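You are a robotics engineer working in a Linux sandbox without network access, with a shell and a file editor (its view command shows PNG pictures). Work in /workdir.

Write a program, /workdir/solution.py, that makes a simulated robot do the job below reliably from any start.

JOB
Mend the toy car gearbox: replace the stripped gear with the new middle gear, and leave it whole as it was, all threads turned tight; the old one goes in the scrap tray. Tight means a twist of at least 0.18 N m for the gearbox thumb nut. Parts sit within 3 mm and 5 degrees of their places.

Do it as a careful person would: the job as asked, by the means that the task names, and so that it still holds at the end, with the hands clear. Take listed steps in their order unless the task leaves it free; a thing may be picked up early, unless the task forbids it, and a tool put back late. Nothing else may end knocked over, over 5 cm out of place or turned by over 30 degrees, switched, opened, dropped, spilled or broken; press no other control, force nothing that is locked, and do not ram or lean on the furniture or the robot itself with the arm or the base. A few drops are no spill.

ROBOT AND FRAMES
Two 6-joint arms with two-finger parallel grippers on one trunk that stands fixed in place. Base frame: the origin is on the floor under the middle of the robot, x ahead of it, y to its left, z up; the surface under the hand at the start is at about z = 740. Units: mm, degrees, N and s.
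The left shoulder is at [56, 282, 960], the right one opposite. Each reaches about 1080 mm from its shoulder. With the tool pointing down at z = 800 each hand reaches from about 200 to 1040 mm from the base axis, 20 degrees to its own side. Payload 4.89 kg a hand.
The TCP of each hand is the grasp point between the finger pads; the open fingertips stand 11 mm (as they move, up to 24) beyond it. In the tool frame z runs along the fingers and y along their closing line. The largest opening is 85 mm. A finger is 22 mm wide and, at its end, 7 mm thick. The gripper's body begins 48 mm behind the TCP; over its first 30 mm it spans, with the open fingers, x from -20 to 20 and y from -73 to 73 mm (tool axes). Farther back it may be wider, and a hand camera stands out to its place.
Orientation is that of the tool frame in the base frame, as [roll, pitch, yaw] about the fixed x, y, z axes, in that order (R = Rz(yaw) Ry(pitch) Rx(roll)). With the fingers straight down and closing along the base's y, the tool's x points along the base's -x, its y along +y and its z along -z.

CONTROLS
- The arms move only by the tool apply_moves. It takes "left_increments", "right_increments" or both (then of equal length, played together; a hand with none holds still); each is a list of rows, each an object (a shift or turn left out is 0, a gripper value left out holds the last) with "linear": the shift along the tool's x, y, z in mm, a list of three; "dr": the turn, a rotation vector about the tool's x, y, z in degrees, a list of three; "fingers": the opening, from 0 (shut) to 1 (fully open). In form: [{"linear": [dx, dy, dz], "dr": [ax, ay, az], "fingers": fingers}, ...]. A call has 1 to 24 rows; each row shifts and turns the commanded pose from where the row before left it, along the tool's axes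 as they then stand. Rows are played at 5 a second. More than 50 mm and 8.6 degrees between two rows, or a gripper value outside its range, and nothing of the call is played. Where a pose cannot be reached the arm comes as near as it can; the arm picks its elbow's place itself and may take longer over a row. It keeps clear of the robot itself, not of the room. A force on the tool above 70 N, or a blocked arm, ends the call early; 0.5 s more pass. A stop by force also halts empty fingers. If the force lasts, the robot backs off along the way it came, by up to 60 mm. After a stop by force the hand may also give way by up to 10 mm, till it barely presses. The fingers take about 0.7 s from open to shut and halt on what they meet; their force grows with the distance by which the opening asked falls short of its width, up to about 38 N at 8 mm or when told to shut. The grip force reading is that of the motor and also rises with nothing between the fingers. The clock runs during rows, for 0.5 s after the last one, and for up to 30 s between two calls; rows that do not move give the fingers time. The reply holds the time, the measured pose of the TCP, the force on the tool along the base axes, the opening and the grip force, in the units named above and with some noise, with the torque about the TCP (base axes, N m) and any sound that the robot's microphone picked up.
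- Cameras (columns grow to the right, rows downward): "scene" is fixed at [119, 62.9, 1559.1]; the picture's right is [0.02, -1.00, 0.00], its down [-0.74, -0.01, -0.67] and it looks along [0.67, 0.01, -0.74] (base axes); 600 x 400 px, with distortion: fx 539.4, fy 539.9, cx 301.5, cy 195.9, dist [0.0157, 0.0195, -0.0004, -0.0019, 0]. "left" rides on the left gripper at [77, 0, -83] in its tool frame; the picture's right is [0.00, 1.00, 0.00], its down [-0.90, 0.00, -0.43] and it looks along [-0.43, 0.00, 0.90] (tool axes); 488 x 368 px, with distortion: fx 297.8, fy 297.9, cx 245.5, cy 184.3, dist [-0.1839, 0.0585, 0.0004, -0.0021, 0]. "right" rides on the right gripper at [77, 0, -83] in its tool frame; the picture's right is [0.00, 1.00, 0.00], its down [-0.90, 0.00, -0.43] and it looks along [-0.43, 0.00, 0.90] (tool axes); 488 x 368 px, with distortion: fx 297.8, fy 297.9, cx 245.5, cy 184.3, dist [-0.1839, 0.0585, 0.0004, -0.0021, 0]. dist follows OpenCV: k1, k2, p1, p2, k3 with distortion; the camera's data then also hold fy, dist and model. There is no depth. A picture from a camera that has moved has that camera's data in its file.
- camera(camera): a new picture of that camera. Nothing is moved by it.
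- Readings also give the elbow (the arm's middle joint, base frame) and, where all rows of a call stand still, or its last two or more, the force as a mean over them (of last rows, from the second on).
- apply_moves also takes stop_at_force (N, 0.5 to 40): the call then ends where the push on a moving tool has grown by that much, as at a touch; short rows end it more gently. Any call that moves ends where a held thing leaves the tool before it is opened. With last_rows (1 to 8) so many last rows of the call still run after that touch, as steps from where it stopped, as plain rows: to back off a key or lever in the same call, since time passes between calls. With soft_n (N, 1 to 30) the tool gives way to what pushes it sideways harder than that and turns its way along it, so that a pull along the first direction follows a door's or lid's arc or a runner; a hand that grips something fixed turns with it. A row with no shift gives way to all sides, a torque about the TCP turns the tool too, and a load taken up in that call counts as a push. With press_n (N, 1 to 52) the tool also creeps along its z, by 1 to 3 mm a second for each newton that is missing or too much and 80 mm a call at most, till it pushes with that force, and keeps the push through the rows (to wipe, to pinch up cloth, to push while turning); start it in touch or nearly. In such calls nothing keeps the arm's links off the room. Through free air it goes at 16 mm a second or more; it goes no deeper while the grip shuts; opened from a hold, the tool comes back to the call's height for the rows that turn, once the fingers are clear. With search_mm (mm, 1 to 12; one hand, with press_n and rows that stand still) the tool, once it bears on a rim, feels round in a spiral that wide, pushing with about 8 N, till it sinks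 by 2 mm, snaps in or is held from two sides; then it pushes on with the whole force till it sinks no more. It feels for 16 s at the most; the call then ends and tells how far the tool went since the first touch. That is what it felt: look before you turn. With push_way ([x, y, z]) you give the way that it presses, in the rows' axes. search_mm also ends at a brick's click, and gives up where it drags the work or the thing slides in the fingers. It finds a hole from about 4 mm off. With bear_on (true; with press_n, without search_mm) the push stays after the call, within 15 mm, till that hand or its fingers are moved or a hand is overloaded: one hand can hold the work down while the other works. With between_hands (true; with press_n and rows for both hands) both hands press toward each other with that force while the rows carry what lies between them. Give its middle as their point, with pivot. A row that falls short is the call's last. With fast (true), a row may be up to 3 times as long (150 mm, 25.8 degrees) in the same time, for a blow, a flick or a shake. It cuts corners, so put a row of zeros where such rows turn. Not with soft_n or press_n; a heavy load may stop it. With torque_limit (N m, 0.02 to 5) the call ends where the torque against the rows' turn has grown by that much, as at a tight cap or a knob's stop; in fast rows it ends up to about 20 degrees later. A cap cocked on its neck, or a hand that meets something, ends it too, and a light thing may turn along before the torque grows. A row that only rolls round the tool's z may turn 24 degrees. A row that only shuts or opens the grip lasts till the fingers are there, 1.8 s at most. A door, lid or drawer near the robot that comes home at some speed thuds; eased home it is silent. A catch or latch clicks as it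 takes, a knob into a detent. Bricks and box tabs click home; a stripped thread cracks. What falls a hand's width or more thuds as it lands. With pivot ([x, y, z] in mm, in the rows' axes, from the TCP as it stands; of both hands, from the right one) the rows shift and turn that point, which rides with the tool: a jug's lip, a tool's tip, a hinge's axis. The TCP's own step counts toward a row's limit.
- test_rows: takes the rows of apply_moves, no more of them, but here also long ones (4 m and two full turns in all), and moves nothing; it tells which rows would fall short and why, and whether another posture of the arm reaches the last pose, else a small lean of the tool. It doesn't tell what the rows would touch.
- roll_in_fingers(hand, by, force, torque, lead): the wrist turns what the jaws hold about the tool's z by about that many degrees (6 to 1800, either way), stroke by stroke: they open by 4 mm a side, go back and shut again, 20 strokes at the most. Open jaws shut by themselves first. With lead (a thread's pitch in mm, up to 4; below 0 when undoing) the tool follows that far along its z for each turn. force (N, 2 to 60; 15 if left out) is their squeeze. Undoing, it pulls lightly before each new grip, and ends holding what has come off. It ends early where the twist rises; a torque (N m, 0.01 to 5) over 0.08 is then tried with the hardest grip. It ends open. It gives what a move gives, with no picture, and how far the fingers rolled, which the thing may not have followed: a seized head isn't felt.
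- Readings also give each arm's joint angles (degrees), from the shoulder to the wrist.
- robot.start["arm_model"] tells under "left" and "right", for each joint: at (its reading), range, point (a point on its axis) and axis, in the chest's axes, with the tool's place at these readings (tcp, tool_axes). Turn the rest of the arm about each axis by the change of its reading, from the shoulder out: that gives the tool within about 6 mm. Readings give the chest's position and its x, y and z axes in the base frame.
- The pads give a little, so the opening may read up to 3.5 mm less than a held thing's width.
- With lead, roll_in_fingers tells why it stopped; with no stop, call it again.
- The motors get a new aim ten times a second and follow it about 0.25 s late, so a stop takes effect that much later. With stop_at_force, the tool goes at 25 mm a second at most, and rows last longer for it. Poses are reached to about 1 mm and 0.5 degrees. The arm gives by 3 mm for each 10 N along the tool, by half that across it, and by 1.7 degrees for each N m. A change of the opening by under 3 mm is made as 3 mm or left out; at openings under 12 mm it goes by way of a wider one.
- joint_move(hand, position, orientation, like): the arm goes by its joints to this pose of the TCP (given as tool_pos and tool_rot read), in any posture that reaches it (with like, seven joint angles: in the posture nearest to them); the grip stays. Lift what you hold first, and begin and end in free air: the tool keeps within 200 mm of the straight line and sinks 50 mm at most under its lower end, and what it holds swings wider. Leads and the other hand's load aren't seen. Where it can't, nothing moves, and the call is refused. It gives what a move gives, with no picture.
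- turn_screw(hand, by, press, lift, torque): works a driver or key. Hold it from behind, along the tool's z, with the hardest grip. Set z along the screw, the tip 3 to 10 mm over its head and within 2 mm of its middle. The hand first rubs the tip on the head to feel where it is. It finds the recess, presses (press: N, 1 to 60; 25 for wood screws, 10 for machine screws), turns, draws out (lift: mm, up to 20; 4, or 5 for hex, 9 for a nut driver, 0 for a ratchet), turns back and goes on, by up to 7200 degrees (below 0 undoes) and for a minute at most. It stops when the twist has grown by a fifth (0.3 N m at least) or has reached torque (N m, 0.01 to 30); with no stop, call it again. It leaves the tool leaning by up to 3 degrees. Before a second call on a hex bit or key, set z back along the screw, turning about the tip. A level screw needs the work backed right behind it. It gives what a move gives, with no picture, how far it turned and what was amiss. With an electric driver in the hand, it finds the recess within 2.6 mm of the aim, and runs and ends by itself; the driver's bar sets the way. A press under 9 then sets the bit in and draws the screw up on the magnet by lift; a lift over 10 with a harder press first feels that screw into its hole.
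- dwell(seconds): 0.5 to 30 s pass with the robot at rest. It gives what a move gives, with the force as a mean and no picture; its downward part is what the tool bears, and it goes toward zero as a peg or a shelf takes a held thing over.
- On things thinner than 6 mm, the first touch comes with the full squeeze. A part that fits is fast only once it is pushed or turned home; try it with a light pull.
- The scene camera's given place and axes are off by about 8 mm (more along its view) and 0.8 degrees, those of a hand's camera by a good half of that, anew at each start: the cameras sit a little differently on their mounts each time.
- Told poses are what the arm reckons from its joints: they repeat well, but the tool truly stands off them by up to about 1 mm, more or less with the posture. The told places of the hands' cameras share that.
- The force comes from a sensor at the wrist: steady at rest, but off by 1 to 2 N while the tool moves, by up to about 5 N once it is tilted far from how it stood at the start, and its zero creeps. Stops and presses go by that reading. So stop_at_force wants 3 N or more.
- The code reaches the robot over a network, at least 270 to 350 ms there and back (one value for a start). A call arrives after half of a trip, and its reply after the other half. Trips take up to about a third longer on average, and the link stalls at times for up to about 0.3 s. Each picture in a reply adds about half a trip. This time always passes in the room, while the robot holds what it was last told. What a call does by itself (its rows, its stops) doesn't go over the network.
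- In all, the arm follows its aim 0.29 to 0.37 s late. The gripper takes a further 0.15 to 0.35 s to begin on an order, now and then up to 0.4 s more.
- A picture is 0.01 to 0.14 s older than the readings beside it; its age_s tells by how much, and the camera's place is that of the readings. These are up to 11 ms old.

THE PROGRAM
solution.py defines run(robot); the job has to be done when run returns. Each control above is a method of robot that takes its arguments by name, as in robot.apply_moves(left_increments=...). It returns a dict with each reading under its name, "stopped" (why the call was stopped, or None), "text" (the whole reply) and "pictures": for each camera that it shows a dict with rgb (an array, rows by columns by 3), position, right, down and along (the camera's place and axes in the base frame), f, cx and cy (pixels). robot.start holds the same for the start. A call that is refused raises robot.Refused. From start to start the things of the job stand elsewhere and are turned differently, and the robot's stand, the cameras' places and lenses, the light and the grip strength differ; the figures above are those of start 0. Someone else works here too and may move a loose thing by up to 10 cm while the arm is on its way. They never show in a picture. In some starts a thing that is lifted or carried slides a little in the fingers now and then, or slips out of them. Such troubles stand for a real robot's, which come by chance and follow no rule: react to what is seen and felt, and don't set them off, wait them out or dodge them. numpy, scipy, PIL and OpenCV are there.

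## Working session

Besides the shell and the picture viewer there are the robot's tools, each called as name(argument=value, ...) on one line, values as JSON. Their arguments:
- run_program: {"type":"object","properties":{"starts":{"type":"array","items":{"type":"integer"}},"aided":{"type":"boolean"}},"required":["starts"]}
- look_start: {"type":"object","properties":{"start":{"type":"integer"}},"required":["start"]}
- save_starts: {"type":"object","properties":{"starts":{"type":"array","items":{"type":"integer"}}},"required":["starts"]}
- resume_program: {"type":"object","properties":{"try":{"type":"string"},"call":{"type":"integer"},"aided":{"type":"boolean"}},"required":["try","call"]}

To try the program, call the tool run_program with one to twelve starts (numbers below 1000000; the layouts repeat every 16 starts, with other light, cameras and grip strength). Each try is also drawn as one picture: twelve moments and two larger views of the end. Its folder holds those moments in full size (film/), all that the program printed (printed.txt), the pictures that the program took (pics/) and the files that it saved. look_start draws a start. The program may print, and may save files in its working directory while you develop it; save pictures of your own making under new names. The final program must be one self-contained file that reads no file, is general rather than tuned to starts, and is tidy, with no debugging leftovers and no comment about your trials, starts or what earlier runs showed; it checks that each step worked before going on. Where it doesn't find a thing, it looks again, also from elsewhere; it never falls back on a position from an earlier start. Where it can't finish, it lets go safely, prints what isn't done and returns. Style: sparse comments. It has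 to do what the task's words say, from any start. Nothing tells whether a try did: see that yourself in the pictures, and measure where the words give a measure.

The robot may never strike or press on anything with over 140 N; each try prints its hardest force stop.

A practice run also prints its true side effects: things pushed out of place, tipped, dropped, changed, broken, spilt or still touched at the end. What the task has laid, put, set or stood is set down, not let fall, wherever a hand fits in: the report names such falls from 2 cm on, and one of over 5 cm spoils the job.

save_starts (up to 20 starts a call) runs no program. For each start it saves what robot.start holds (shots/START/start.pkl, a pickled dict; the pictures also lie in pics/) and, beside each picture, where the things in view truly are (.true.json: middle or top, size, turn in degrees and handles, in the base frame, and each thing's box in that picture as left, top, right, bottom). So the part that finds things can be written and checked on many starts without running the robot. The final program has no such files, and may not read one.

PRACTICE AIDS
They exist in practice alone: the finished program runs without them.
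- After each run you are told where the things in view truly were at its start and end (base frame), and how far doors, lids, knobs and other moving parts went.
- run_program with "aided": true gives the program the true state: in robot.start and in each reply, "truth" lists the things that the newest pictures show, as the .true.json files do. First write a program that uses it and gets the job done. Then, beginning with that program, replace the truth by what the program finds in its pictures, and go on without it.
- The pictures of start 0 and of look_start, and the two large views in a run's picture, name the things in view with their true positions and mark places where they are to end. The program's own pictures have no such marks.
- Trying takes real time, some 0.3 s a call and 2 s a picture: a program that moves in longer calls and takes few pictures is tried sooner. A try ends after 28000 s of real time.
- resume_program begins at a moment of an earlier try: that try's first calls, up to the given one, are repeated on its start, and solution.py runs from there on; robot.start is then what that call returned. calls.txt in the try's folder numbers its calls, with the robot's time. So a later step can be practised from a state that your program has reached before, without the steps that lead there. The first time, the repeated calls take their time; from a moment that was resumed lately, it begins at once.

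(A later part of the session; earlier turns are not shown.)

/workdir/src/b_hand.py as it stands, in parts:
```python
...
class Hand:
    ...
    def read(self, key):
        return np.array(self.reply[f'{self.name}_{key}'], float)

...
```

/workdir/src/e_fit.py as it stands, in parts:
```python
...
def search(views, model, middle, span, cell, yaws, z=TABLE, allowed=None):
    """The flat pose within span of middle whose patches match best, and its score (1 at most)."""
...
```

```bash
cd /workdir && cat > dev/trace.py <<'E'
import sys,re
# trace.py RUN PATTERN NTH COUNT : compact log after the NTH match
L=open('/workdir/runs/%s/log.txt'%sys.argv[1]).read().split('\n'); i=[k for k,l in enumerate(L) if re.search(sys.argv[2],l)][int(sys.argv[3])]
last=None; n=0; tag=''
for l in L[i:]:
    if l.startswith('>>'): tag=l
    if ' camera ' in l:
        s=' '.join(re.findall(r"'((?:base|%s)[^']*)'"%(sys.argv[5] if len(sys.argv)>5 else 'nut'),l))
        if s==last: continue
        last=s; l=l.split()[0]+' CAM '+s
    elif l.startswith('    search') and 'LYING' not in l or l.startswith('    fit'): continue
    elif re.match(r'\d+ [LR] ',l):
        if 'look_about' in tag or 'inspect' in tag: continue
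        m=re.match(r'(\d+) (.) \S+ (\d+) P (.*) R (.*) F (.*) T .* gap (\S+) \S+ (.{0,18})',l); l='%s %s n%s P %s R %s F %s g%s %s'%m.groups()
    elif l.startswith(('>> tidy','>> inspect','>> recover')): continue
    print(l[:150]); n+=1
    if n>=int(sys.argv[4]): break
E
python3 dev/trace.py 035_start218 '## inject' 0 48; echo; python3 dev/trace.py 035_start127 'stand_up' 1 56
```

```text
## inject thumb nut 3 11
60 R n6 P 691.3 -83.2 821.7 R -179.7 -0.1 -24.4 F 0.09 -0.06 0.57 g0.0 injected drop 
!! set_aside Setback('the thumb nut slipped out of the fingers')
61 R n3 P 691.3 -83.2 821.7 R -179.7 -0.1 -24.4 F 0.13 -0.05 0.57 g40.0  
62 R n4 P 691.4 -83.2 863.9 R -179.7 -0.2 -24.4 F 0.1 0.0 -0.2 g40.0  
65 CAM base 731 -7 766 y151 t0 nut 749 28 793 y151 t0 nut 698 -68 748 y-59 t0
>> look_about right thumb nut
>> take_hold right thumb nut
72 R n9 P 698.1 -68.2 823.4 R 179.8 -0.1 -92.3 F -0.5 0.2 0.1 g40.0  
74 R n3 P 698.2 -68.5 813.1 R 179.8 -0.1 -92.3 F -0.3 0.27 0.5 g40.0  
75 R n8 P 698.2 -68.6 807.8 R 179.8 -0.1 -92.3 F -0.9 0.0 1.9 g40.0 stopped in row 3 (
76 R n7 P 698.4 -68.5 807.8 R 179.9 -0.1 -92.3 F -1.5 -0.4 2.1 g40.0 stopped in row 3 (
77 R n3 P 697.8 -67.8 807.7 R 179.8 -0.1 -92.3 F -0.33 -0.51 0.76 g48.1  
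78 R n4 P 698.0 -67.6 849.7 R -180.0 0.0 -92.3 F 0.4 -0.3 0.8 g48.1  
!! take_hold Setback('the fingers did not get hold of the thumb nut')
79 R n3 P 697.9 -67.6 849.5 R -180.0 0.0 -92.3 F 0.32 -0.38 0.76 g48.1  
80 R n4 P 697.4 -67.7 891.4 R -180.0 0.0 -92.3 F -0.1 0.2 0.4 g48.1  
>> look_about right thumb nut
>> take_hold right thumb nut
89 R n9 P 697.9 -68.1 822.9 R 179.9 0.0 -92.1 F -0.3 0.1 0.3 g40.0  
91 R n3 P 697.9 -67.6 811.8 R 179.9 0.0 -92.1 F -0.24 0.31 -0.04 g40.0  
92 R n8 P 697.8 -67.7 807.7 R -180.0 0.0 -92.1 F -1.2 -0.4 1.0 g39.5 stopped in row 3 (
93 R n7 P 698.3 -67.7 807.6 R -179.9 0.1 -92.1 F -1.5 0.0 1.5 g39.5 stopped in row 3 (
94 R n3 P 698.3 -67.7 807.6 R -180.0 0.0 -92.1 F -0.47 -0.06 0.13 g48.1  
95 R n4 P 698.1 -68.1 849.2 R -180.0 0.1 -92.1 F 0.0 0.2 0.2 g48.1  
!! take_hold Setback('the fingers did not get hold of the thumb nut')
96 R n3 P 698.0 -68.1 849.3 R -180.0 0.1 -92.1 F 0.08 0.13 0.24 g48.1  
97 R n4 P 697.7 -67.9 891.2 R -180.0 0.1 -92.1 F -0.2 0.3 0.5 g48.1  
>> look_about right thumb nut
>> take_hold right thumb nut
106 R n9 P 697.8 -67.9 822.6 R -179.8 -0.3 -92.1 F -0.8 0.1 0.3 g40.0  
108 R n3 P 698.0 -67.9 812.4 R 179.9 -0.1 -92.4 F -0.39 0.2 0.64 g40.0  
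109 R n8 P 698.2 -67.8 807.6 R -180.0 -0.1 -92.4 F -2.2 -0.4 1.9 g39.5 stopped in row 4 (
110 R n7 P 698.3 -67.7 807.6 R 179.9 -0.1 -92.4 F -1.3 -0.7 0.9 g40.0 stopped in row 2 (
111 R n3 P 698.4 -67.7 807.6 R 179.9 -0.1 -92.4 F -0.97 -0.72 0.25 g48.1  
112 R n4 P 698.2 -67.5 849.6 R 179.9 -0.1 -92.4 F -0.9 0.6 0.3 g48.1  
!! take_hold Setback('the fingers did not get hold of the thumb nut')
113 R n3 P 698.2 -67.5 849.4 R 179.9 -0.1 -92.4 F -0.88 0.46 -0.03 g48.1  
114 R n4 P 698.0 -67.7 891.7 R 179.9 -0.1 -92.4 F -1.0 0.0 0.6 g48.1  
>> look_about right thumb nut
>> take_hold right thumb nut
123 R n9 P 697.7 -67.5 823.0 R -179.7 0.2 -92.4 F -0.7 0.0 0.6 g40.0  
125 R n3 P 697.7 -67.5 811.9 R -179.8 0.2 -92.4 F -0.71 -0.21 0.48 g40.0  
126 R n8 P 698.1 -67.6 807.5 R -179.7 0.2 -92.4 F -0.5 -0.4 0.6 g39.5 stopped in row 3 (
127 R n7 P 698.3 -67.6 807.4 R -179.6 0.3 -92.4 F -0.6 -0.2 0.1 g40.0 stopped in row 2 (
128 R n3 P 698.1 -67.7 807.4 R -179.9 -0.1 -92.4 F -0.37 -0.01 0.28 g48.1  
129 R n4 P 698.2 -67.4 849.0 R 179.8 0.2 -92.4 F -1.2 0.1 0.4 g48.1  
!! take_hold Setback('the fingers did not get hold of the thumb nut')

>> stand_up thumb nut
>> take_hold right thumb nut
172 R n8 P 460.2 66.7 810.7 R -174.5 -19.2 -9.8 F -0.1 0.2 0.8 g51.6  
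173 R n3 P 460.2 66.8 808.7 R -174.5 -19.2 -9.8 F 0.04 0.0 0.98 g51.6  
174 R n8 P 469.3 68.2 783.0 R -174.5 -19.2 -9.8 F -0.29 0.14 0.74 g51.6  
175 R n2 P 470.0 67.6 783.1 R -174.5 -19.2 -9.8 F -0.4 0.3 0.5 g52.0  
176 R n2 P 468.7 67.7 783.2 R -174.5 -19.2 -9.8 F 0.1 0.2 0.6 g52.0  
177 R n2 P 469.4 68.2 783.4 R -174.5 -19.2 -10.3 F -0.1 0.1 0.5 g52.0  
178 R n8 P 475.6 68.6 766.5 R -174.5 -19.2 -10.3 F -0.07 0.01 0.52 g51.6  
179 R n3 P 475.2 68.5 767.9 R -174.5 -19.3 -10.3 F -0.62 -0.3 2.53 g27.6  
>> lift right thumb nut
180 R n4 P 475.2 68.6 783.8 R -174.6 -19.2 -10.3 F -0.1 -0.1 -0.1 g27.6  
>> set_aside right
181 R n24 P 475.4 67.8 783.5 R -179.7 0.0 -162.3 F 0.1 0.3 0.4 g27.6  
182 R n17 P 475.5 67.7 783.3 R 179.9 0.1 80.6 F 0.1 0.2 0.1 g27.6  
>> touch_down right
183 R n13 P 475.8 67.9 770.4 R 179.9 0.1 80.6 F 0.4 0.6 0.8 g27.6 stopped in row 10 
    above 2.5
>> let_go right
184 R n3 P 475.8 67.9 770.4 R 179.9 0.1 80.6 F 0.19 0.34 0.56 g40.4  
185 R n4 P 475.6 67.9 812.3 R 179.9 0.1 80.6 F 0.1 0.5 -0.3 g40.4  
!! recover Setback('the thumb nut lay on its side')
186 R n3 P 475.6 68.0 812.2 R 179.9 0.1 80.6 F 0.19 0.48 -0.28 g40.4  
187 R n4 P 475.8 67.9 854.1 R 179.9 0.1 80.6 F 0.1 0.1 -0.2 g40.4  
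189 CAM base 569 -24 766 y-170 t0 nut 477 66 752 y-175 t90 nut 595 -127 748 y20 t0
>> look_about right thumb nut
    search LYING_NUT -> (476.8 62.5 740.0 y-84.0 t0.0) score 0.79
    search LYING_NUT -> (463.8 54.5 785.0 y-90.0 t0.0) score 0.23
>> stand_up thumb nut
>> take_hold right thumb nut
196 R n15 P 478.4 42.6 808.4 R 174.6 19.1 -99.8 F 0.6 0.1 1.0 g52.0  
197 R n3 P 478.4 42.7 808.5 R 174.6 19.1 -99.7 F 0.67 -0.09 1.07 g52.0  
198 R n8 P 477.7 52.1 782.6 R 174.6 19.1 -99.7 F 0.52 -0.13 0.93 g52.0  
199 R n2 P 478.3 51.1 782.6 R 174.6 19.1 -99.7 F 0.3 0.1 0.9 g52.0  
200 R n2 P 477.5 51.7 782.6 R 174.6 19.6 -100.2 F 0.5 -0.3 0.3 g52.0  
201 R n2 P 477.6 51.7 782.7 R 174.6 19.6 -100.2 F 0.7 -0.4 0.5 g52.0  
202 R n8 P 477.4 57.8 765.7 R 174.6 19.6 -100.2 F 0.63 -0.18 1.04 g52.0  
203 R n3 P 477.9 57.8 767.7 R 174.8 19.5 -100.2 F 1.93 -0.91 3.42 g27.6  
>> lift right thumb nut
204 R n4 P 477.5 57.7 783.9 R 174.6 19.3 -100.2 F 0.6 -0.2 0.1 g27.6  
>> set_aside right
205 R n16 P 475.4 68.1 781.0 R 179.9 -0.1 -9.4 F -0.4 0.1 -0.2 g27.6  
>> touch_down right
206 R n12 P 475.6 68.2 769.7 R 179.9 -0.1 -9.5 F 0.2 0.3 1.1 g27.6 stopped in row 9 (
    above 2.2
>> let_go right
207 R n3 P 475.6 68.3 769.7 R 179.9 -0.1 -9.5 F 0.02 0.14 0.4 g40.0  
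208 R n4 P 475.3 67.9 811.7 R 179.9 -0.1 -9.5 F -0.2 0.2 -0.4 g40.0  
!! recover Setback('the thumb nut lay on its side')
209 R n3 P 475.4 68.0 811.6 R 179.9 -0.1 -9.5 F 0.03 0.28 -0.16 g40.0  
210 R n4 P 475.1 67.7 854.5 R 179.9 -0.1 -9.5 F -0.2 0.1 -0.4 g40.0  
212 CAM base 569 -24 766 y-170 t0 nut 479 68 752 y-86 t90 nut 595 -127 748 y20 t0
>> look_about right thumb nut
    search LYING_NUT -> (482.5 68.8 740.0 y6.0 t0.0) score 0.79
    search LYING_NUT -> (492.5 60.8 785.0 y-138.0 t0.0) score 0.22
>> stand_up thumb nut
```

```bash
cd /workdir; wc -l src/*; cat src/g_job.py
```

```text
   90 src/a_head.py
  197 src/b_hand.py
   82 src/c_view.py
  126 src/d_models.py
  165 src/e_fit.py
  125 src/f_bench.py
  641 src/g_job.py
   44 src/y_hooks.py
   52 src/z_debug.py
 1522 total


# ---------------------------------------------------------------- the job

HIGH = 1150.0
SURVEYS = [[(480, 330, 90), (430, 90, 180), (730, 110, 90)], [(620, 300, 180), (600, 0, 135), (760, 300, 45)]]
CLEARANCE = 13.0
PITCH = 1.0
THREAD = 2160.0  # a nut's turn between its seat and the end of its stud
TIGHT = 0.27  # N m: well over the twist asked for, as it eases off after each step


class Job:
    def __init__(self, robot):
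        self.hands = [Hand(robot, name) for name in ('left', 'right')]
        self.views = [View(hand, robot.start['pictures'][hand.name]) for hand in self.hands]
        outline, disc = oblong(178, 104, 4), circle(30)
        pegs = [(circle(6, stud), 53) for stud in STUDS] + [(circle(5, DRIVE_PIN), 52), (circle(5, MIDDLE_PIN), 42)]
        gear = dict(blocks=[(disc, 8), (circle(12), 20)], handle=(0, 0, 34), width=23, opening=36, turns=range(18, 360, 36))
        self.box = Part('gearbox', CLOSED_BOX, [(outline, 12), (disc + FIRST_PIN, 32), *pegs])
        self.tray = Part('scrap tray', TRAY, [(oblong(105, 130, 10), 22)])
        self.new = Part('new gear', NEW_GEAR, seat=at(MIDDLE_PIN, 18), **gear)
        self.old = Part('stripped gear', OLD_GEAR, seat=at(MIDDLE_PIN, 18), seated=True, **gear)
        self.drive = Part('drive gear', DRIVE_GEAR, [(disc, 8), (circle(11), 32)], (0, 0, 39), 21, 36, range(0, 360, 15),
                          seat=at(DRIVE_PIN, 28), seated=True)
        self.cover = Part('cover', COVER, [(outline, 39), (circle(19, MOTOR), 98)], (*MOTOR, 72), 36.5, 58, range(0, 360, 15),
                          seat=at((0, 0), 6), seated=True)
        self.nuts = [Part('thumb nut', NUT, [(circle(13), 17)], (0, 0, 30), 25.5, 40, range(0, 360, 15),
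                          seat=at(stud, 45), seated=True) for stud in STUDS]
        self.loose = [self.cover, self.new, self.old, self.drive, *self.nuts]
        self.parts = [self.box, self.tray, *self.loose]
        self.bench = self.main = self.home = None
        self.busy = list(self.hands)

    @property
    def assembly(self):
        return [self.box] + [part for part in self.loose if part.seated]

    # ---- moving

    def withdraw(self, hand):
        hand.lean = np.zeros(3)
        clear = hand.within_reach(at(hand.aim, max(hand.aim[2], 900)), STRETCH)
        hand.go((clear, hand.yaw), (hand.within_reach(at(hand.aim, HIGH)), hand.yaw), (at((400, 520 * hand.side), HIGH), 180))
        self.busy = [other for other in self.busy if other is not hand]

    def use(self, hand):
        for other in self.busy:
            if other is not hand:
                self.withdraw(other)
        self.busy = [hand]
        return hand

    def hand_for(self, *points):
        """The main hand if it reaches all the points, else the other if that does, else the one nearer to the first."""
        for hand in sorted(self.hands, key=lambda hand: hand is not self.main):
            if min(map(hand.spare, points)) > 0:
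                return hand
        return max(self.hands, key=lambda hand: hand.spare(points[0]))

    def travel(self, hand, goal, yaw, gap=None, leg=None):
        """Go to goal over everything in the way, a load low; with leg, only so many steps. Tells whether it got there."""
        start = self.use(hand).aim
        first, last = (hand.wrist_yaw(p, hand.wrist(p, a)) for p, a in ((start, hand.yaw), (goal, yaw)))
        n = int(max(apart(start, goal) / 12, abs(last - first) / 7.5)) + 2
        points, yaws = np.linspace(start, goal, n), np.linspace(first, last, n)
        stride = 1 if hand.load or abs(last - first) / n > 2.5 else 3
        gaps = hand.gap if hand.load else np.linspace(0, max(gap or 0, hand.gap), 4)
        need = ndimage.maximum_filter1d(self.bench.lowest(hand, zip(points, yaws), gaps) + CLEARANCE, 2 * stride + 1)
        if hand.load:
            run = apart(points, start)
            points[:, 2] = np.maximum(start[2] - run, goal[2] - run[::-1])
        z = np.maximum(points[:, 2], np.minimum(np.maximum.accumulate(need), np.maximum.accumulate(need[::-1])[::-1]))
        stops = [(hand.within_reach(at(point, height), STRETCH), a) for point, height, a in zip(points, z, yaws)]
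        stops = stops[:-1:stride] + stops[-1:]
        if hand.go(*stops[:leg], step=15 if hand.load else 40, gap=gap):
            raise Setback(f'the {hand.name} arm was stopped on its way')
        return leg is None or len(stops) <= leg

    def best_yaw(self, hand, point, yaws, gap, without=(), liked=None):
        """Of the yaws, one that the wrist allows and that leaves room at point, near the liked (yaw, period)."""
        yaws = np.array([yaw for yaw in yaws if abs(hand.wrist(point, yaw)) < WRIST_RANGE - 10])
        room, ample = (np.minimum(point[2] - self.bench.lowest(hand, [(point, yaw) for yaw in yaws], wide, without), 4)
                       for wide in (gap, min(gap + 14, FULL_GAP)))
        effort = abs(hand.wrist(point, yaws) - hand.wrist(hand.aim, hand.yaw)) / 400
        if liked:
            effort = effort + abs(wrap(yaws - liked[0], liked[1])) / 15
        return yaws[np.argmax(3 * room + ample - effort)]

    # ---- seeing

    def seat_of(self, part):
        return self.box.pose @ Pose(part.seat, np.eye(3))

    def found(self, part, pose):
        part.pose, part.astray = pose, False
        if part is self.box:
            for seated in self.assembly[1:]:
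                seated.pose = self.seat_of(seated)

    def survey(self):
        wanted = [(self.box, FAR_BOX, np.arange(0, 360, 5)), (self.new, FAR_GEAR, [0]), (self.tray, TRAY, np.arange(0, 180, 5))]
        middle, span = np.array([650.0, 0]), (420, 480)
        for stands, enough in zip(SURVEYS, (0.55, 0.42)):
            for hand in self.hands:
                self.use(hand).go((hand.within_reach(at(hand.aim, HIGH)), hand.yaw))
                for x, y, yaw in stands:
                    hand.go((hand.within_reach(at((x, y * hand.side), HIGH)), yaw * hand.side))
                    self.views.append(hand.look())
            seen = {part: search(self.views, model, middle, span, 4, yaws) for part, model, yaws in wanted}
            missing = [part.name for part, (_, score) in seen.items() if score < enough]
            if not missing:
                break
        else:
            raise Trouble(f'found no {" and no ".join(missing)}')
        for part, (pose, _) in seen.items():
            self.found(part, pose)
        leaflet, score = search(self.views, LEAFLET, middle, span, 6, np.arange(0, 360, 2))
        leaflet = leaflet if score > 0.28 else None
        self.bench = Bench(self.views, self.parts, leaflet)
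        for hand in self.hands:
            hand.limits = self.bench.reach_limits(hand)
        self.main = max(self.hands, key=lambda hand: min(hand.spare(part.pose.place(part.handle)) for part in self.assembly[1:]))
        self.bench = Bench(self.views + self.calibrate(self.main), self.parts, leaflet)
        self.box.model, self.home = COVERED_BOX, self.box.pose

    def views_round(self, hand, middle, yaws, heights):
        """Pictures of a place from several sides."""
        views = []
        wrists = sorted(np.clip(hand.wrist(middle, yaws), -WRIST_RANGE, WRIST_RANGE))
        for wrist, z in zip(wrists[::-1] if hand.wrist(hand.aim, hand.yaw) > 0 else wrists, heights):
            self.travel(hand, hand.within_reach(at(middle, z)), hand.wrist_yaw(middle, wrist), FULL_GAP)
            views.append(hand.look())
        return views

    def calibrate(self, hand):
        """Learn how the hand's camera sits, from four sides of the gearbox."""
        for rise in (0, 0, 60):
            was, model = self.box.pose, self.box.model
            views = self.views_round(hand, was.origin, was.yaw + np.arange(0, 360, 90), rise + np.array([870, 930] * 2))
            pose, score = search(views, model, was.origin, 130, 2, np.arange(0, 360, 3))
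            if score > 0.3 and apart(pose.origin, was.origin) < 40:
                fitted, share = fit(views, model, pose, reaches=(16, 10, 6, 3, 2), mount=(5, 5, 5, 0.6, 0.6, 0.6))
                if share > 0.45:
                    self.found(self.box, fitted)
                    hand.calibrated = True
                    return views
                hand.mount = np.zeros(6)
            if score > 0.3:
                self.found(self.box, pose)
        raise Trouble(f'could not calibrate the {hand.name} camera')

    def guesses(self, views, part, span, heights=(TABLE,)):
        """The best match of the part's patches near where it was."""
        turn = min(span, 90) if part.model.edges[0].shade in ('dark', 'grey') else 0
        yaws, places = part.pose.yaw + steps(turn, 3), self.bench.places_for(part)
        return max((search(views, part.model, part.pose.origin, span, 2, yaws, z, places) for z in heights), key=lambda hit: hit[1])

    def spot(self, views, part, span=12, enough=0.36):
        """Tells whether the part lies level on the table near where it was, and notes exactly where."""
        starts = self.guesses(views, part, span)[0], Pose.flat(part.pose.origin, part.pose.yaw)
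        pose, share = max((refine(views, part.model, start) for start in starts), key=lambda hit: hit[1])
        if share > enough:
            self.found(part, pose)
        return share > enough

    def look_about(self, hand, part):
        """Find a part that is not where it was. If it does not lie level on the table, it stays astray."""
        hand.lean, part.astray = np.zeros(3), True
        if not hand.calibrated:
            self.calibrate(hand)
        for z, span in ((900, 130), (900, 130), (1020, 300), (900, 130), (1120, 450), (900, 130)):
            was = part.pose.origin
            views = self.views_round(hand, was, hand.wrist_yaw(was, np.array([-120, 0, 120]) + z % 100), [z] * 3)
            if self.spot(views, part, span, 0.55 if part.width else 0.36):
                return
            pose, score = self.guesses(views, part, span, TABLE + np.arange(0, 55, 9) if part.width else (TABLE,))
            if score > 0.3:
                part.pose = pose
                if part.width and z < 1000 and apart(pose.origin, was) < 35:
                    lying, match = on_its_side(views, pose.origin) if part.model is NUT else (None, -1)
                    part.pose = lying if match > score - 0.04 else tumble(views, part.model, pose)[0]
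                    return
        raise Trouble(f'lost sight of the {part.name}')

    def look_down(self, hand, part):
        point, yaw = hand.within_reach(at(part.pose.origin, TABLE + 135)), part.pose.yaw
        self.travel(hand, point, self.best_yaw(hand, point, yaw + np.arange(0, 360, 45), FULL_GAP, liked=(yaw, part.model.period)), FULL_GAP)
        return hand.look()

    def inspect(self, hand, part):
        """Find the gearbox or the tray again."""
        for _ in range(3):
            view = self.look_down(hand, part)
            if self.spot([view], part):
                break
            self.look_about(hand, part)
        return view

    def look_past_load(self, hand):
        """A picture with the load masked out. Measures how far the load has slid down, and the cover also tipped."""
        view, part = hand.look(), hand.load
        tips = part is self.cover
        pads = view.tool @ Pose(UP * (3 if tips else 18), np.eye(3))
        slides = spread(z=np.arange(-2, 46), pitch=steps(12, 1.5), yaw=steps(3, 1.5)) if tips else spread(z=np.arange(-2, 6))
        pose = best(contrast, [view], part.model, view.tool @ part.first_grip, slides, pads)[0]
        freedom = 0.5, 0.5, 1, 0.2, 1 if tips else 0.2, 2 if part.model.period else 0
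        pose = fit([view], part.model, pose, freedom, pads, (3, 2, 2))[0]
        part.grip = view.tool.inverse() @ pose
        view.hide(pose.place(part.corners), 4)
        return view

    # ---- taking and putting

    def hover(self, hand, part):
        """Bring the open fingers over the part's handle, along its axis. Returns their turn against the part."""
        if not hand.calibrated:
            self.calibrate(hand)
        handle, lean = part.pose.place(part.handle), lean_of(part.pose.axes)
        if hand.spare(handle) < -STRETCH:
            raise Setback(f'the {part.name} is out of reach')
        hand.lean = lean * min(1, 30 / max(part.pose.tilt, 1))
        liked = (part.pose.yaw, 360) if part is self.cover else (part.pose.yaw, 180) if part.seated else part.liked
        gap = part.opening + 12 * part.astray
        yaw = self.best_yaw(hand, handle, part.pose.yaw + np.array(part.turns), gap, self.assembly if part.seated else [part], liked)
        self.travel(hand, handle + part.pose.axes[:, 2] * HOVER, yaw, gap)
        return yaw

    def take_hold(self, hand, part, slack=2.8):
        """Find the part, come down round it and shut the fingers."""
        target = self.box if part.seated else part
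        for _ in range(4):
            yaw = self.hover(hand, part)
            if part.astray or self.spot([hand.look()], target):
                break
            self.look_about(hand, target)
            if part.astray:
                raise Setback(f'the {part.name} does not lie level')
        turn = min(part.turns, key=lambda turn: abs(wrap(part.pose.yaw + turn - yaw)))
        handle, axis = part.pose.place(part.handle), part.pose.axes[:, 2]
        hand.go((handle + axis * min((hand.aim - handle) @ axis, HOVER), part.pose.yaw + turn), step=15, still=2)
        hand.idle_force = hand.force
        if not hand.feel(handle + 14 * axis - hand.aim, step=5):
            hand.steer(part.grip_at(turn), Pose(part.pose.origin + 14 * axis, part.pose.axes))
            hand.feel(-(18 if part.astray else 14) * axis, step=3)
        if (hand.pose.origin - handle) @ axis < (9 if part.astray else 3.5):
            hand.fingers(0)
            if abs(hand.gap - part.width) < slack:
                return
        self.lose_hold(hand, part)

    def lose_hold(self, hand, part):
        hand.release(part.opening + 8)
        part.liked = hand.yaw + 60, 180
        screwed = [nut for nut in self.nuts if nut.seated and nut.undone < THREAD - 360]
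        if not (part in screwed or part is self.cover and screwed):
            part.seated, part.astray = False, True
        raise Setback(f'the fingers did not get hold of the {part.name}')

    def lift(self, hand, part):
        part.grip = part.first_grip = part.held_by(hand)
        part.seated, hand.load = False, part
        if part is self.cover:
            self.box.model = OPEN_BOX
        clear = self.bench.lowest(hand, [(hand.aim, hand.yaw)], hand.gap)[0] + CLEARANCE
        if hand.go((at(hand.aim, max(clear, hand.aim[2] + 8)), hand.yaw), step=6):
            raise Trouble(f'the {part.name} does not come up')
        hand.lean = np.zeros(3)

    def let_go(self, hand):
< truncated lines 282-334 >
...r else steps(90, 45))
        for attempt in range(3):
            now = hand.pose @ part.grip
            target = self.free_spot([hand, *other_hands], part, now.origin, now.yaw + turns)
            self.bring(hand, target, 14)
            if self.touch_down(hand, target) < 15 or attempt == 2:
                return self.let_go(hand)
            self.bench.bare &= ~covered(target, part.blocks[0][0])
            hand.shift(UP * 15)

    def fetch(self, part, goal):
        """Take the part with a hand that also reaches goal, passing it over the table if need be."""
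        handle = part.pose.place(part.handle)
        hand, giver = self.hand_for(goal, handle), self.hand_for(handle)
        if hand.spare(handle) < 0 and giver is not hand:
            self.take_hold(giver, part)
            self.lift(giver, part)
            self.set_aside(giver, hand)
        self.take_hold(hand, part)
        self.lift(hand, part)
        return hand

    # ---- threads

    def free_arc(self, hand):
        """The wrist angles between which the hand can turn on the spot."""
        wrists = steps(WRIST_RANGE, 6)
        stops = [(hand.aim, hand.wrist_yaw(hand.aim, wrist)) for wrist in wrists]
        arcs, count = ndimage.label(hand.aim[2] - self.bench.lowest(hand, stops, 36, self.assembly) > 8)
        if not count:
            raise Trouble('no room to turn the thumb nut')
        free = wrists[arcs == arcs[np.argmin(abs(wrists - hand.wrist(hand.aim, hand.yaw)) + 1e3 * (arcs == 0))]]
        return free[0], free[-1]

    def regrip(self, hand, nut, wrist, push):
        """Open, swing the wrist to that angle, shut on the nut and press down. Returns the twist while open."""
        centre = self.seat_of(nut).place(nut.handle) + UP * PITCH * np.clip(nut.undone, 0, THREAD) / 360
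        shift = hand.aim_axes.T @ (centre - hand.aim)
        hand.play([{'linear': (shift * UP).tolist()}, {'fingers': 34 / FULL_GAP}, {'linear': (shift * (1 - UP)).tolist()},
                   *roll_rows(hand.wrist(hand.aim, hand.yaw) - wrist), {}, {}])
        hand.idle_force, twist = hand.force, hand.twist
        hand.play([{'fingers': 0}, {'linear': [0, 0, float(push * GIVE[2])]}, {}, {}])
        if abs(hand.gap - nut.width) > 2.8:
            self.lose_hold(hand, nut)
        return twist

    def unscrew(self, hand, nut):
        """Undo the nut in long strokes of the wrist; ends holding it over its stud."""
        low, high = self.free_arc(hand)
        while nut.undone < THREAD + 1500:
            turn = high - low
            self.regrip(hand, nut, low, -turn / 360 * PITCH / GIVE[2] / 2 if nut.undone else 13)
            if not nut.undone:
                # Pressed down, the gearbox does not turn with the nut while that is tight.
                hand.play(roll_rows(-48, 6) + [{'linear': [0, 0, float(-14 * GIVE[2])]}])
                turn -= 48
            hand.play(roll_rows(-turn))
            nut.undone += high - low
            if nut.undone > THREAD + 200:
                hand.shift(UP * 4, step=2, still=3)
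                if hand.push > -1.6:
                    nut.pose = Pose.flat(hand.pose.origin, 0, hand.pose.origin[2] - nut.handle[2])
                    return
                hand.shift(-UP * 4, step=2)
        raise Trouble('the thumb nut does not come off')

    def run_down(self, hand, nut):
        """Turn the nut down its stud till it meets the cover."""
        low, high = self.free_arc(hand)
        while nut.undone > -1200:
            self.regrip(hand, nut, high, 5)
            quick = np.clip(nut.undone - 100, 0, high - low)
            for turn, step in ((quick, 24), (high - low - quick, 5)):
                before = hand.wrist(hand.aim, hand.yaw)
                stopped = turn and hand.play(roll_rows(turn, step), torque_limit=0.12 if step > 5 else 0.09)
                nut.undone -= before - hand.wrist(hand.aim, hand.yaw)
                if stopped:
                    return
        nut.undone = THREAD
        self.lose_hold(hand, nut)

    def tighten(self, hand, nut):
        """Press the gearbox to the table through the nut, and turn in small steps till the twist is there."""
        low, high = self.free_arc(hand)
        for push in (15, 18, 21):
            zero = self.regrip(hand, nut, min(high, max(hand.wrist(hand.aim, hand.yaw), low + 80)), push)
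            for _ in range(8):
                hand.play(roll_rows(8, 4))
                if hand.twist - zero >= TIGHT:
                    hand.play([{}, {}, {'linear': [0, 0, -2]}])
                    hand.release(nut.opening)
                    return
        raise Setback('the thumb nut does not get tight')

    # ---- steps

    def remove(self, part):
        if part.seated:
            hand = self.hand_for(part.pose.place(part.handle))
            self.take_hold(hand, part)
            if part.model is NUT:
                self.unscrew(hand, part)
            self.lift(hand, part)
            self.set_aside(hand)

    def scrapped(self):
        x, y, z = self.tray.pose.inverse().place(self.old.pose.origin)
        return abs(x) < 28 and abs(y) < 40 and z < 12 and self.old.pose.tilt < 20

    def scrap(self):
        if self.scrapped():
            return
        hand = self.fetch(self.old, self.tray.pose.origin)
        point = hand.within_reach(at(self.tray.pose.origin, TABLE + 40), STRETCH)
        self.travel(hand, point + UP * 40, self.best_yaw(hand, point, range(0, 360, 15), self.old.opening, [self.tray]))
        self.spot([self.look_past_load(hand)], self.tray, 110)
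        target = Pose.flat(self.tray.pose.origin, (hand.pose @ self.old.grip).yaw, TABLE + 4)
        self.bring(hand, target, 0)
        if self.touch_down(hand, target) > 12:
            hand.shift(UP * 15)
            raise Setback('the stripped gear does not go into the tray')
        self.let_go(hand)
        view = self.inspect(hand, self.tray)
        self.old.pose, score = self.guesses([view], self.old, 30, (TABLE + 4,))
        if score < 0.4 or not self.scrapped():
            self.old.astray = True
            raise Setback('the stripped gear is not in the tray')

    def aligned_seat(self, hand, part):
        """The part's seat, turned in any way that looks the same and suits the hand."""
        seat = self.seat_of(part)
        if part is self.cover:
            return seat
        turns = np.arange(0, 360, TOOTH if part.model.period else 15)
        if part is self.new:
            turns = turns[abs(wrap(turns, 36)) < 6]
        offset = (hand.pose @ part.grip).yaw - hand.pose.yaw
        yaw = self.best_yaw(hand, seat.place(part.handle), seat.yaw + turns - offset, part.opening, self.assembly,
                            (seat.yaw, 180) if part.model.period else None)
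        return Pose.flat(seat.origin, yaw + offset, seat.origin[2])

    def put_in(self, part):
        """Bring the part to its seat in the gearbox. Returns the hand, which still holds it."""
        hand = self.fetch(part, self.seat_of(part).place(part.handle))
        rests = PITCH * THREAD / 360 if part.model is NUT else 0
        for offset in ((0, 0), (0, 0), *circle(1.2, n=4)):
            self.bring(hand, self.aligned_seat(hand, part), 0)
            view = self.look_past_load(hand)
            if (hand.pose @ part.grip).tilt > 4.5 or part.grip.origin[2] > part.first_grip.origin[2] + 8:
                raise Setback(f'the {part.name} has slid in the fingers')
            if part is not self.cover:
                self.spot([view], self.box)
            target = self.aligned_seat(hand, part)
            target.origin[:2] += offset
            hand.steer(part.grip, target)
            above = self.touch_down(hand, target) - rests
            if -4 < above < 2.8:
                return hand
            hand.go((at(hand.aim, view.tool.origin[2]), hand.yaw), step=6)
            if above < 0:
                break
        raise Setback(f'the {part.name} does not go into its place')

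    def install(self, part):
        hand = self.put_in(part)
        self.let_go(hand)
        yaw, part.pose = part.pose.yaw, self.seat_of(part)
        if part is self.cover:
            seat = self.box.pose
            pose, share = fit([self.look_down(hand, self.box)], COVERED_BOX, seat, (20, 20, 10, 10, 10, 20), reaches=(8, 5, 3, 2))
        else:
            view, seat = self.inspect(hand, self.box), self.seat_of(part)
            pose, share = refine([view], part.model, Pose.flat(seat.origin, yaw, seat.origin[2]))
        if share < 0.36 or apart(pose.origin, seat.origin) > 4 or abs(pose.origin - seat.origin)[2] > 2.5 or pose.tilt > 2.5:
            part.astray = True
            raise Setback(f'the {part.name} does not sit in its place')
        part.seated = True
        if part is self.cover:
            self.box.model = COVERED_BOX

    def screw_on(self, nut):
        if nut.seated:
            hand = self.hand_for(nut.pose.origin)
            self.take_hold(hand, nut)
        else:
            hand = self.put_in(nut)
            # Let go before it has caught its thread, the nut can jolt the gearbox aside.
            hand.shift(-UP * 3.5, step=1.2, still=3)
            hand.unload()
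            nut.seated, nut.undone = True, THREAD
        self.run_down(hand, nut)
        if nut.undone > 360:
            raise Setback('the thumb nut binds before its seat')
        self.tighten(hand, nut)
        nut.undone = 0.0
        self.inspect(hand, self.box)

    def put_back(self):
        """Turning the nuts makes the gearbox creep; slide it back by its motor."""
        for _ in range(2):
            crept = apart(self.box.pose.place(self.box.corners), self.home.place(self.box.corners)).max()
            if not 2.5 < crept < 45:
                return
            hand = self.hand_for(self.cover.pose.place(self.cover.handle))
            self.take_hold(hand, self.cover)
            hand.steer(self.cover.held_by(hand), self.home)
            hand.release(self.cover.opening)
            self.found(self.box, self.home)
            self.inspect(hand, self.box)

    def stand_up(self, nut):
        """Tip a nut from its side onto its foot. Where there is no room for that, only move and turn it."""
        middle, (x, y, _) = nut.pose.place(NUT_MIDDLE), nut.pose.axes[:, 2]
        hand, heading = self.hand_for(middle), np.degrees(np.arctan2(y, x))
        probes = at(circle(20), 0)
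        room = self.bench.room([nut])[cells_of(middle + probes)]
        cramped = room.min() < 8
        # The hand cannot lean by a right angle, so it already leans toward the nut's top as it takes it.
        approach = Pose(middle + 0.3 * cramped * probes[room.argmax()], turned(UP * heading) @ turned([0, 0 if cramped else 20, 0]))
        nut.pose, nut.liked = approach @ Pose(-NUT_MIDDLE, np.eye(3)), (heading, 360)
        self.take_hold(hand, nut, slack=10)
        across_rim = abs(wrap(hand.yaw - heading)) < 30 and hand.gap > nut.width - 2.8
        self.lift(hand, nut)
        point = at(middle, TABLE + 55)

        def lowest_leaning(yaw):
            hand.lean = 57 * np.cross(at(way(yaw), 0), UP)
            return self.bench.lowest(hand, [(point, yaw)], nut.opening)[0]

        yaw = min(hand.wrist_yaw(point, np.array([-90, 90, -65, 65, -115, 115])), key=lambda yaw: round(lowest_leaning(yaw) / 5))
        fits = lowest_leaning(yaw) < TABLE + 30
        lean, hand.lean = hand.lean, np.zeros(3)
        if cramped or not across_rim or not fits:
            return self.set_aside(hand, turn=90)
        self.travel(hand, point, yaw)
        hand.lean = lean
        hand.go((point, yaw))
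        hand.feel(-UP * 38)
        self.let_go(hand)

    def recover(self, part):
        """Find a part that has got away, and lay it on the bare table unless it can stay where it is."""
        if self.cover.seated:
            self.inspect(self.main, self.box)
        self.look_about(self.hand_for(part.pose.origin), part)
        crowded = self.bench.room([part])[cells_of(part.pose.place(at(part.footprint, 0)))].min() < 10
        if part.model is NUT and self.cover.seated and apart(part.pose.origin, self.seat_of(part).origin) < 4:
            part.pose, part.seated, part.undone = self.seat_of(part), True, THREAD
        elif part.pose.tilt > 80:
            self.stand_up(part)
            part.astray = True
            raise Setback('the thumb nut lay on its side')
        elif (part.astray or crowded) and not (part is self.old and self.scrapped()):
            hand = self.hand_for(part.pose.place(part.handle))
            self.take_hold(hand, part)
            self.lift(hand, part)
            self.set_aside(hand)

    def tidy(self):
        """After a setback: empty the hands, see to what has fallen and find the gearbox again."""
        self.free_hands()
        for part in self.loose:
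            if part.astray:
                self.recover(part)
                part.astray = False
        self.inspect(self.main, self.box)

    def free_hands(self):
        for hand in self.busy:
            if hand.load:
                self.set_aside(hand)
            elif hand.aim[2] < 870:
                hand.release(max(hand.gap, 40))
            hand.lean = np.zeros(3)

    def give_up(self):
        """Empty the hands; with no better place, lower the load where it is."""
        try:
            self.free_hands()
        except (Trouble, Setback):
            for hand in self.busy:
                if hand.load:
                    self.touch_down(hand, Pose.flat(hand.aim, 0))
                    self.let_go(hand)

    def persist(self, step, *args):
        """Do a step, and again after each setback."""
        for attempt in range(12):
            try:
                if attempt:
                    self.tidy()
                return step(*args)
            except Setback as setback:
                print(f'{setback}; trying again')
        raise Trouble('too many setbacks')


def run(robot):
    job = Job(robot)
    plan = [('find the parts', job.survey),
            *((f'take off the {part.name}', job.persist, job.remove, part) for part in (*job.nuts, job.cover, job.drive)),
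            ('put the stripped gear in the scrap tray', job.persist, job.scrap),
            *((f'fit the {part.name}', job.persist, job.install, part) for part in (job.new, job.drive, job.cover)),
            *(('screw the thumb nut tight', job.persist, job.screw_on, nut) for nut in job.nuts),
            ('slide the gearbox back to where it stood', job.persist, job.put_back)]
    try:
        while plan:
            _, step, *args = plan[0]
            step(*args)
            plan.pop(0)
    except (Trouble, Setback, robot.Refused) as trouble:
        print(f'Stopped: {trouble}. Not done: {"; ".join(name for name, *_ in plan)}.')
        try:
            job.give_up()
        except (Setback, robot.Refused) as trouble:
            print(f'Could not set the load down: {trouble}.')
    for hand in job.busy:
        if not hand.load:
            job.withdraw(hand)
```

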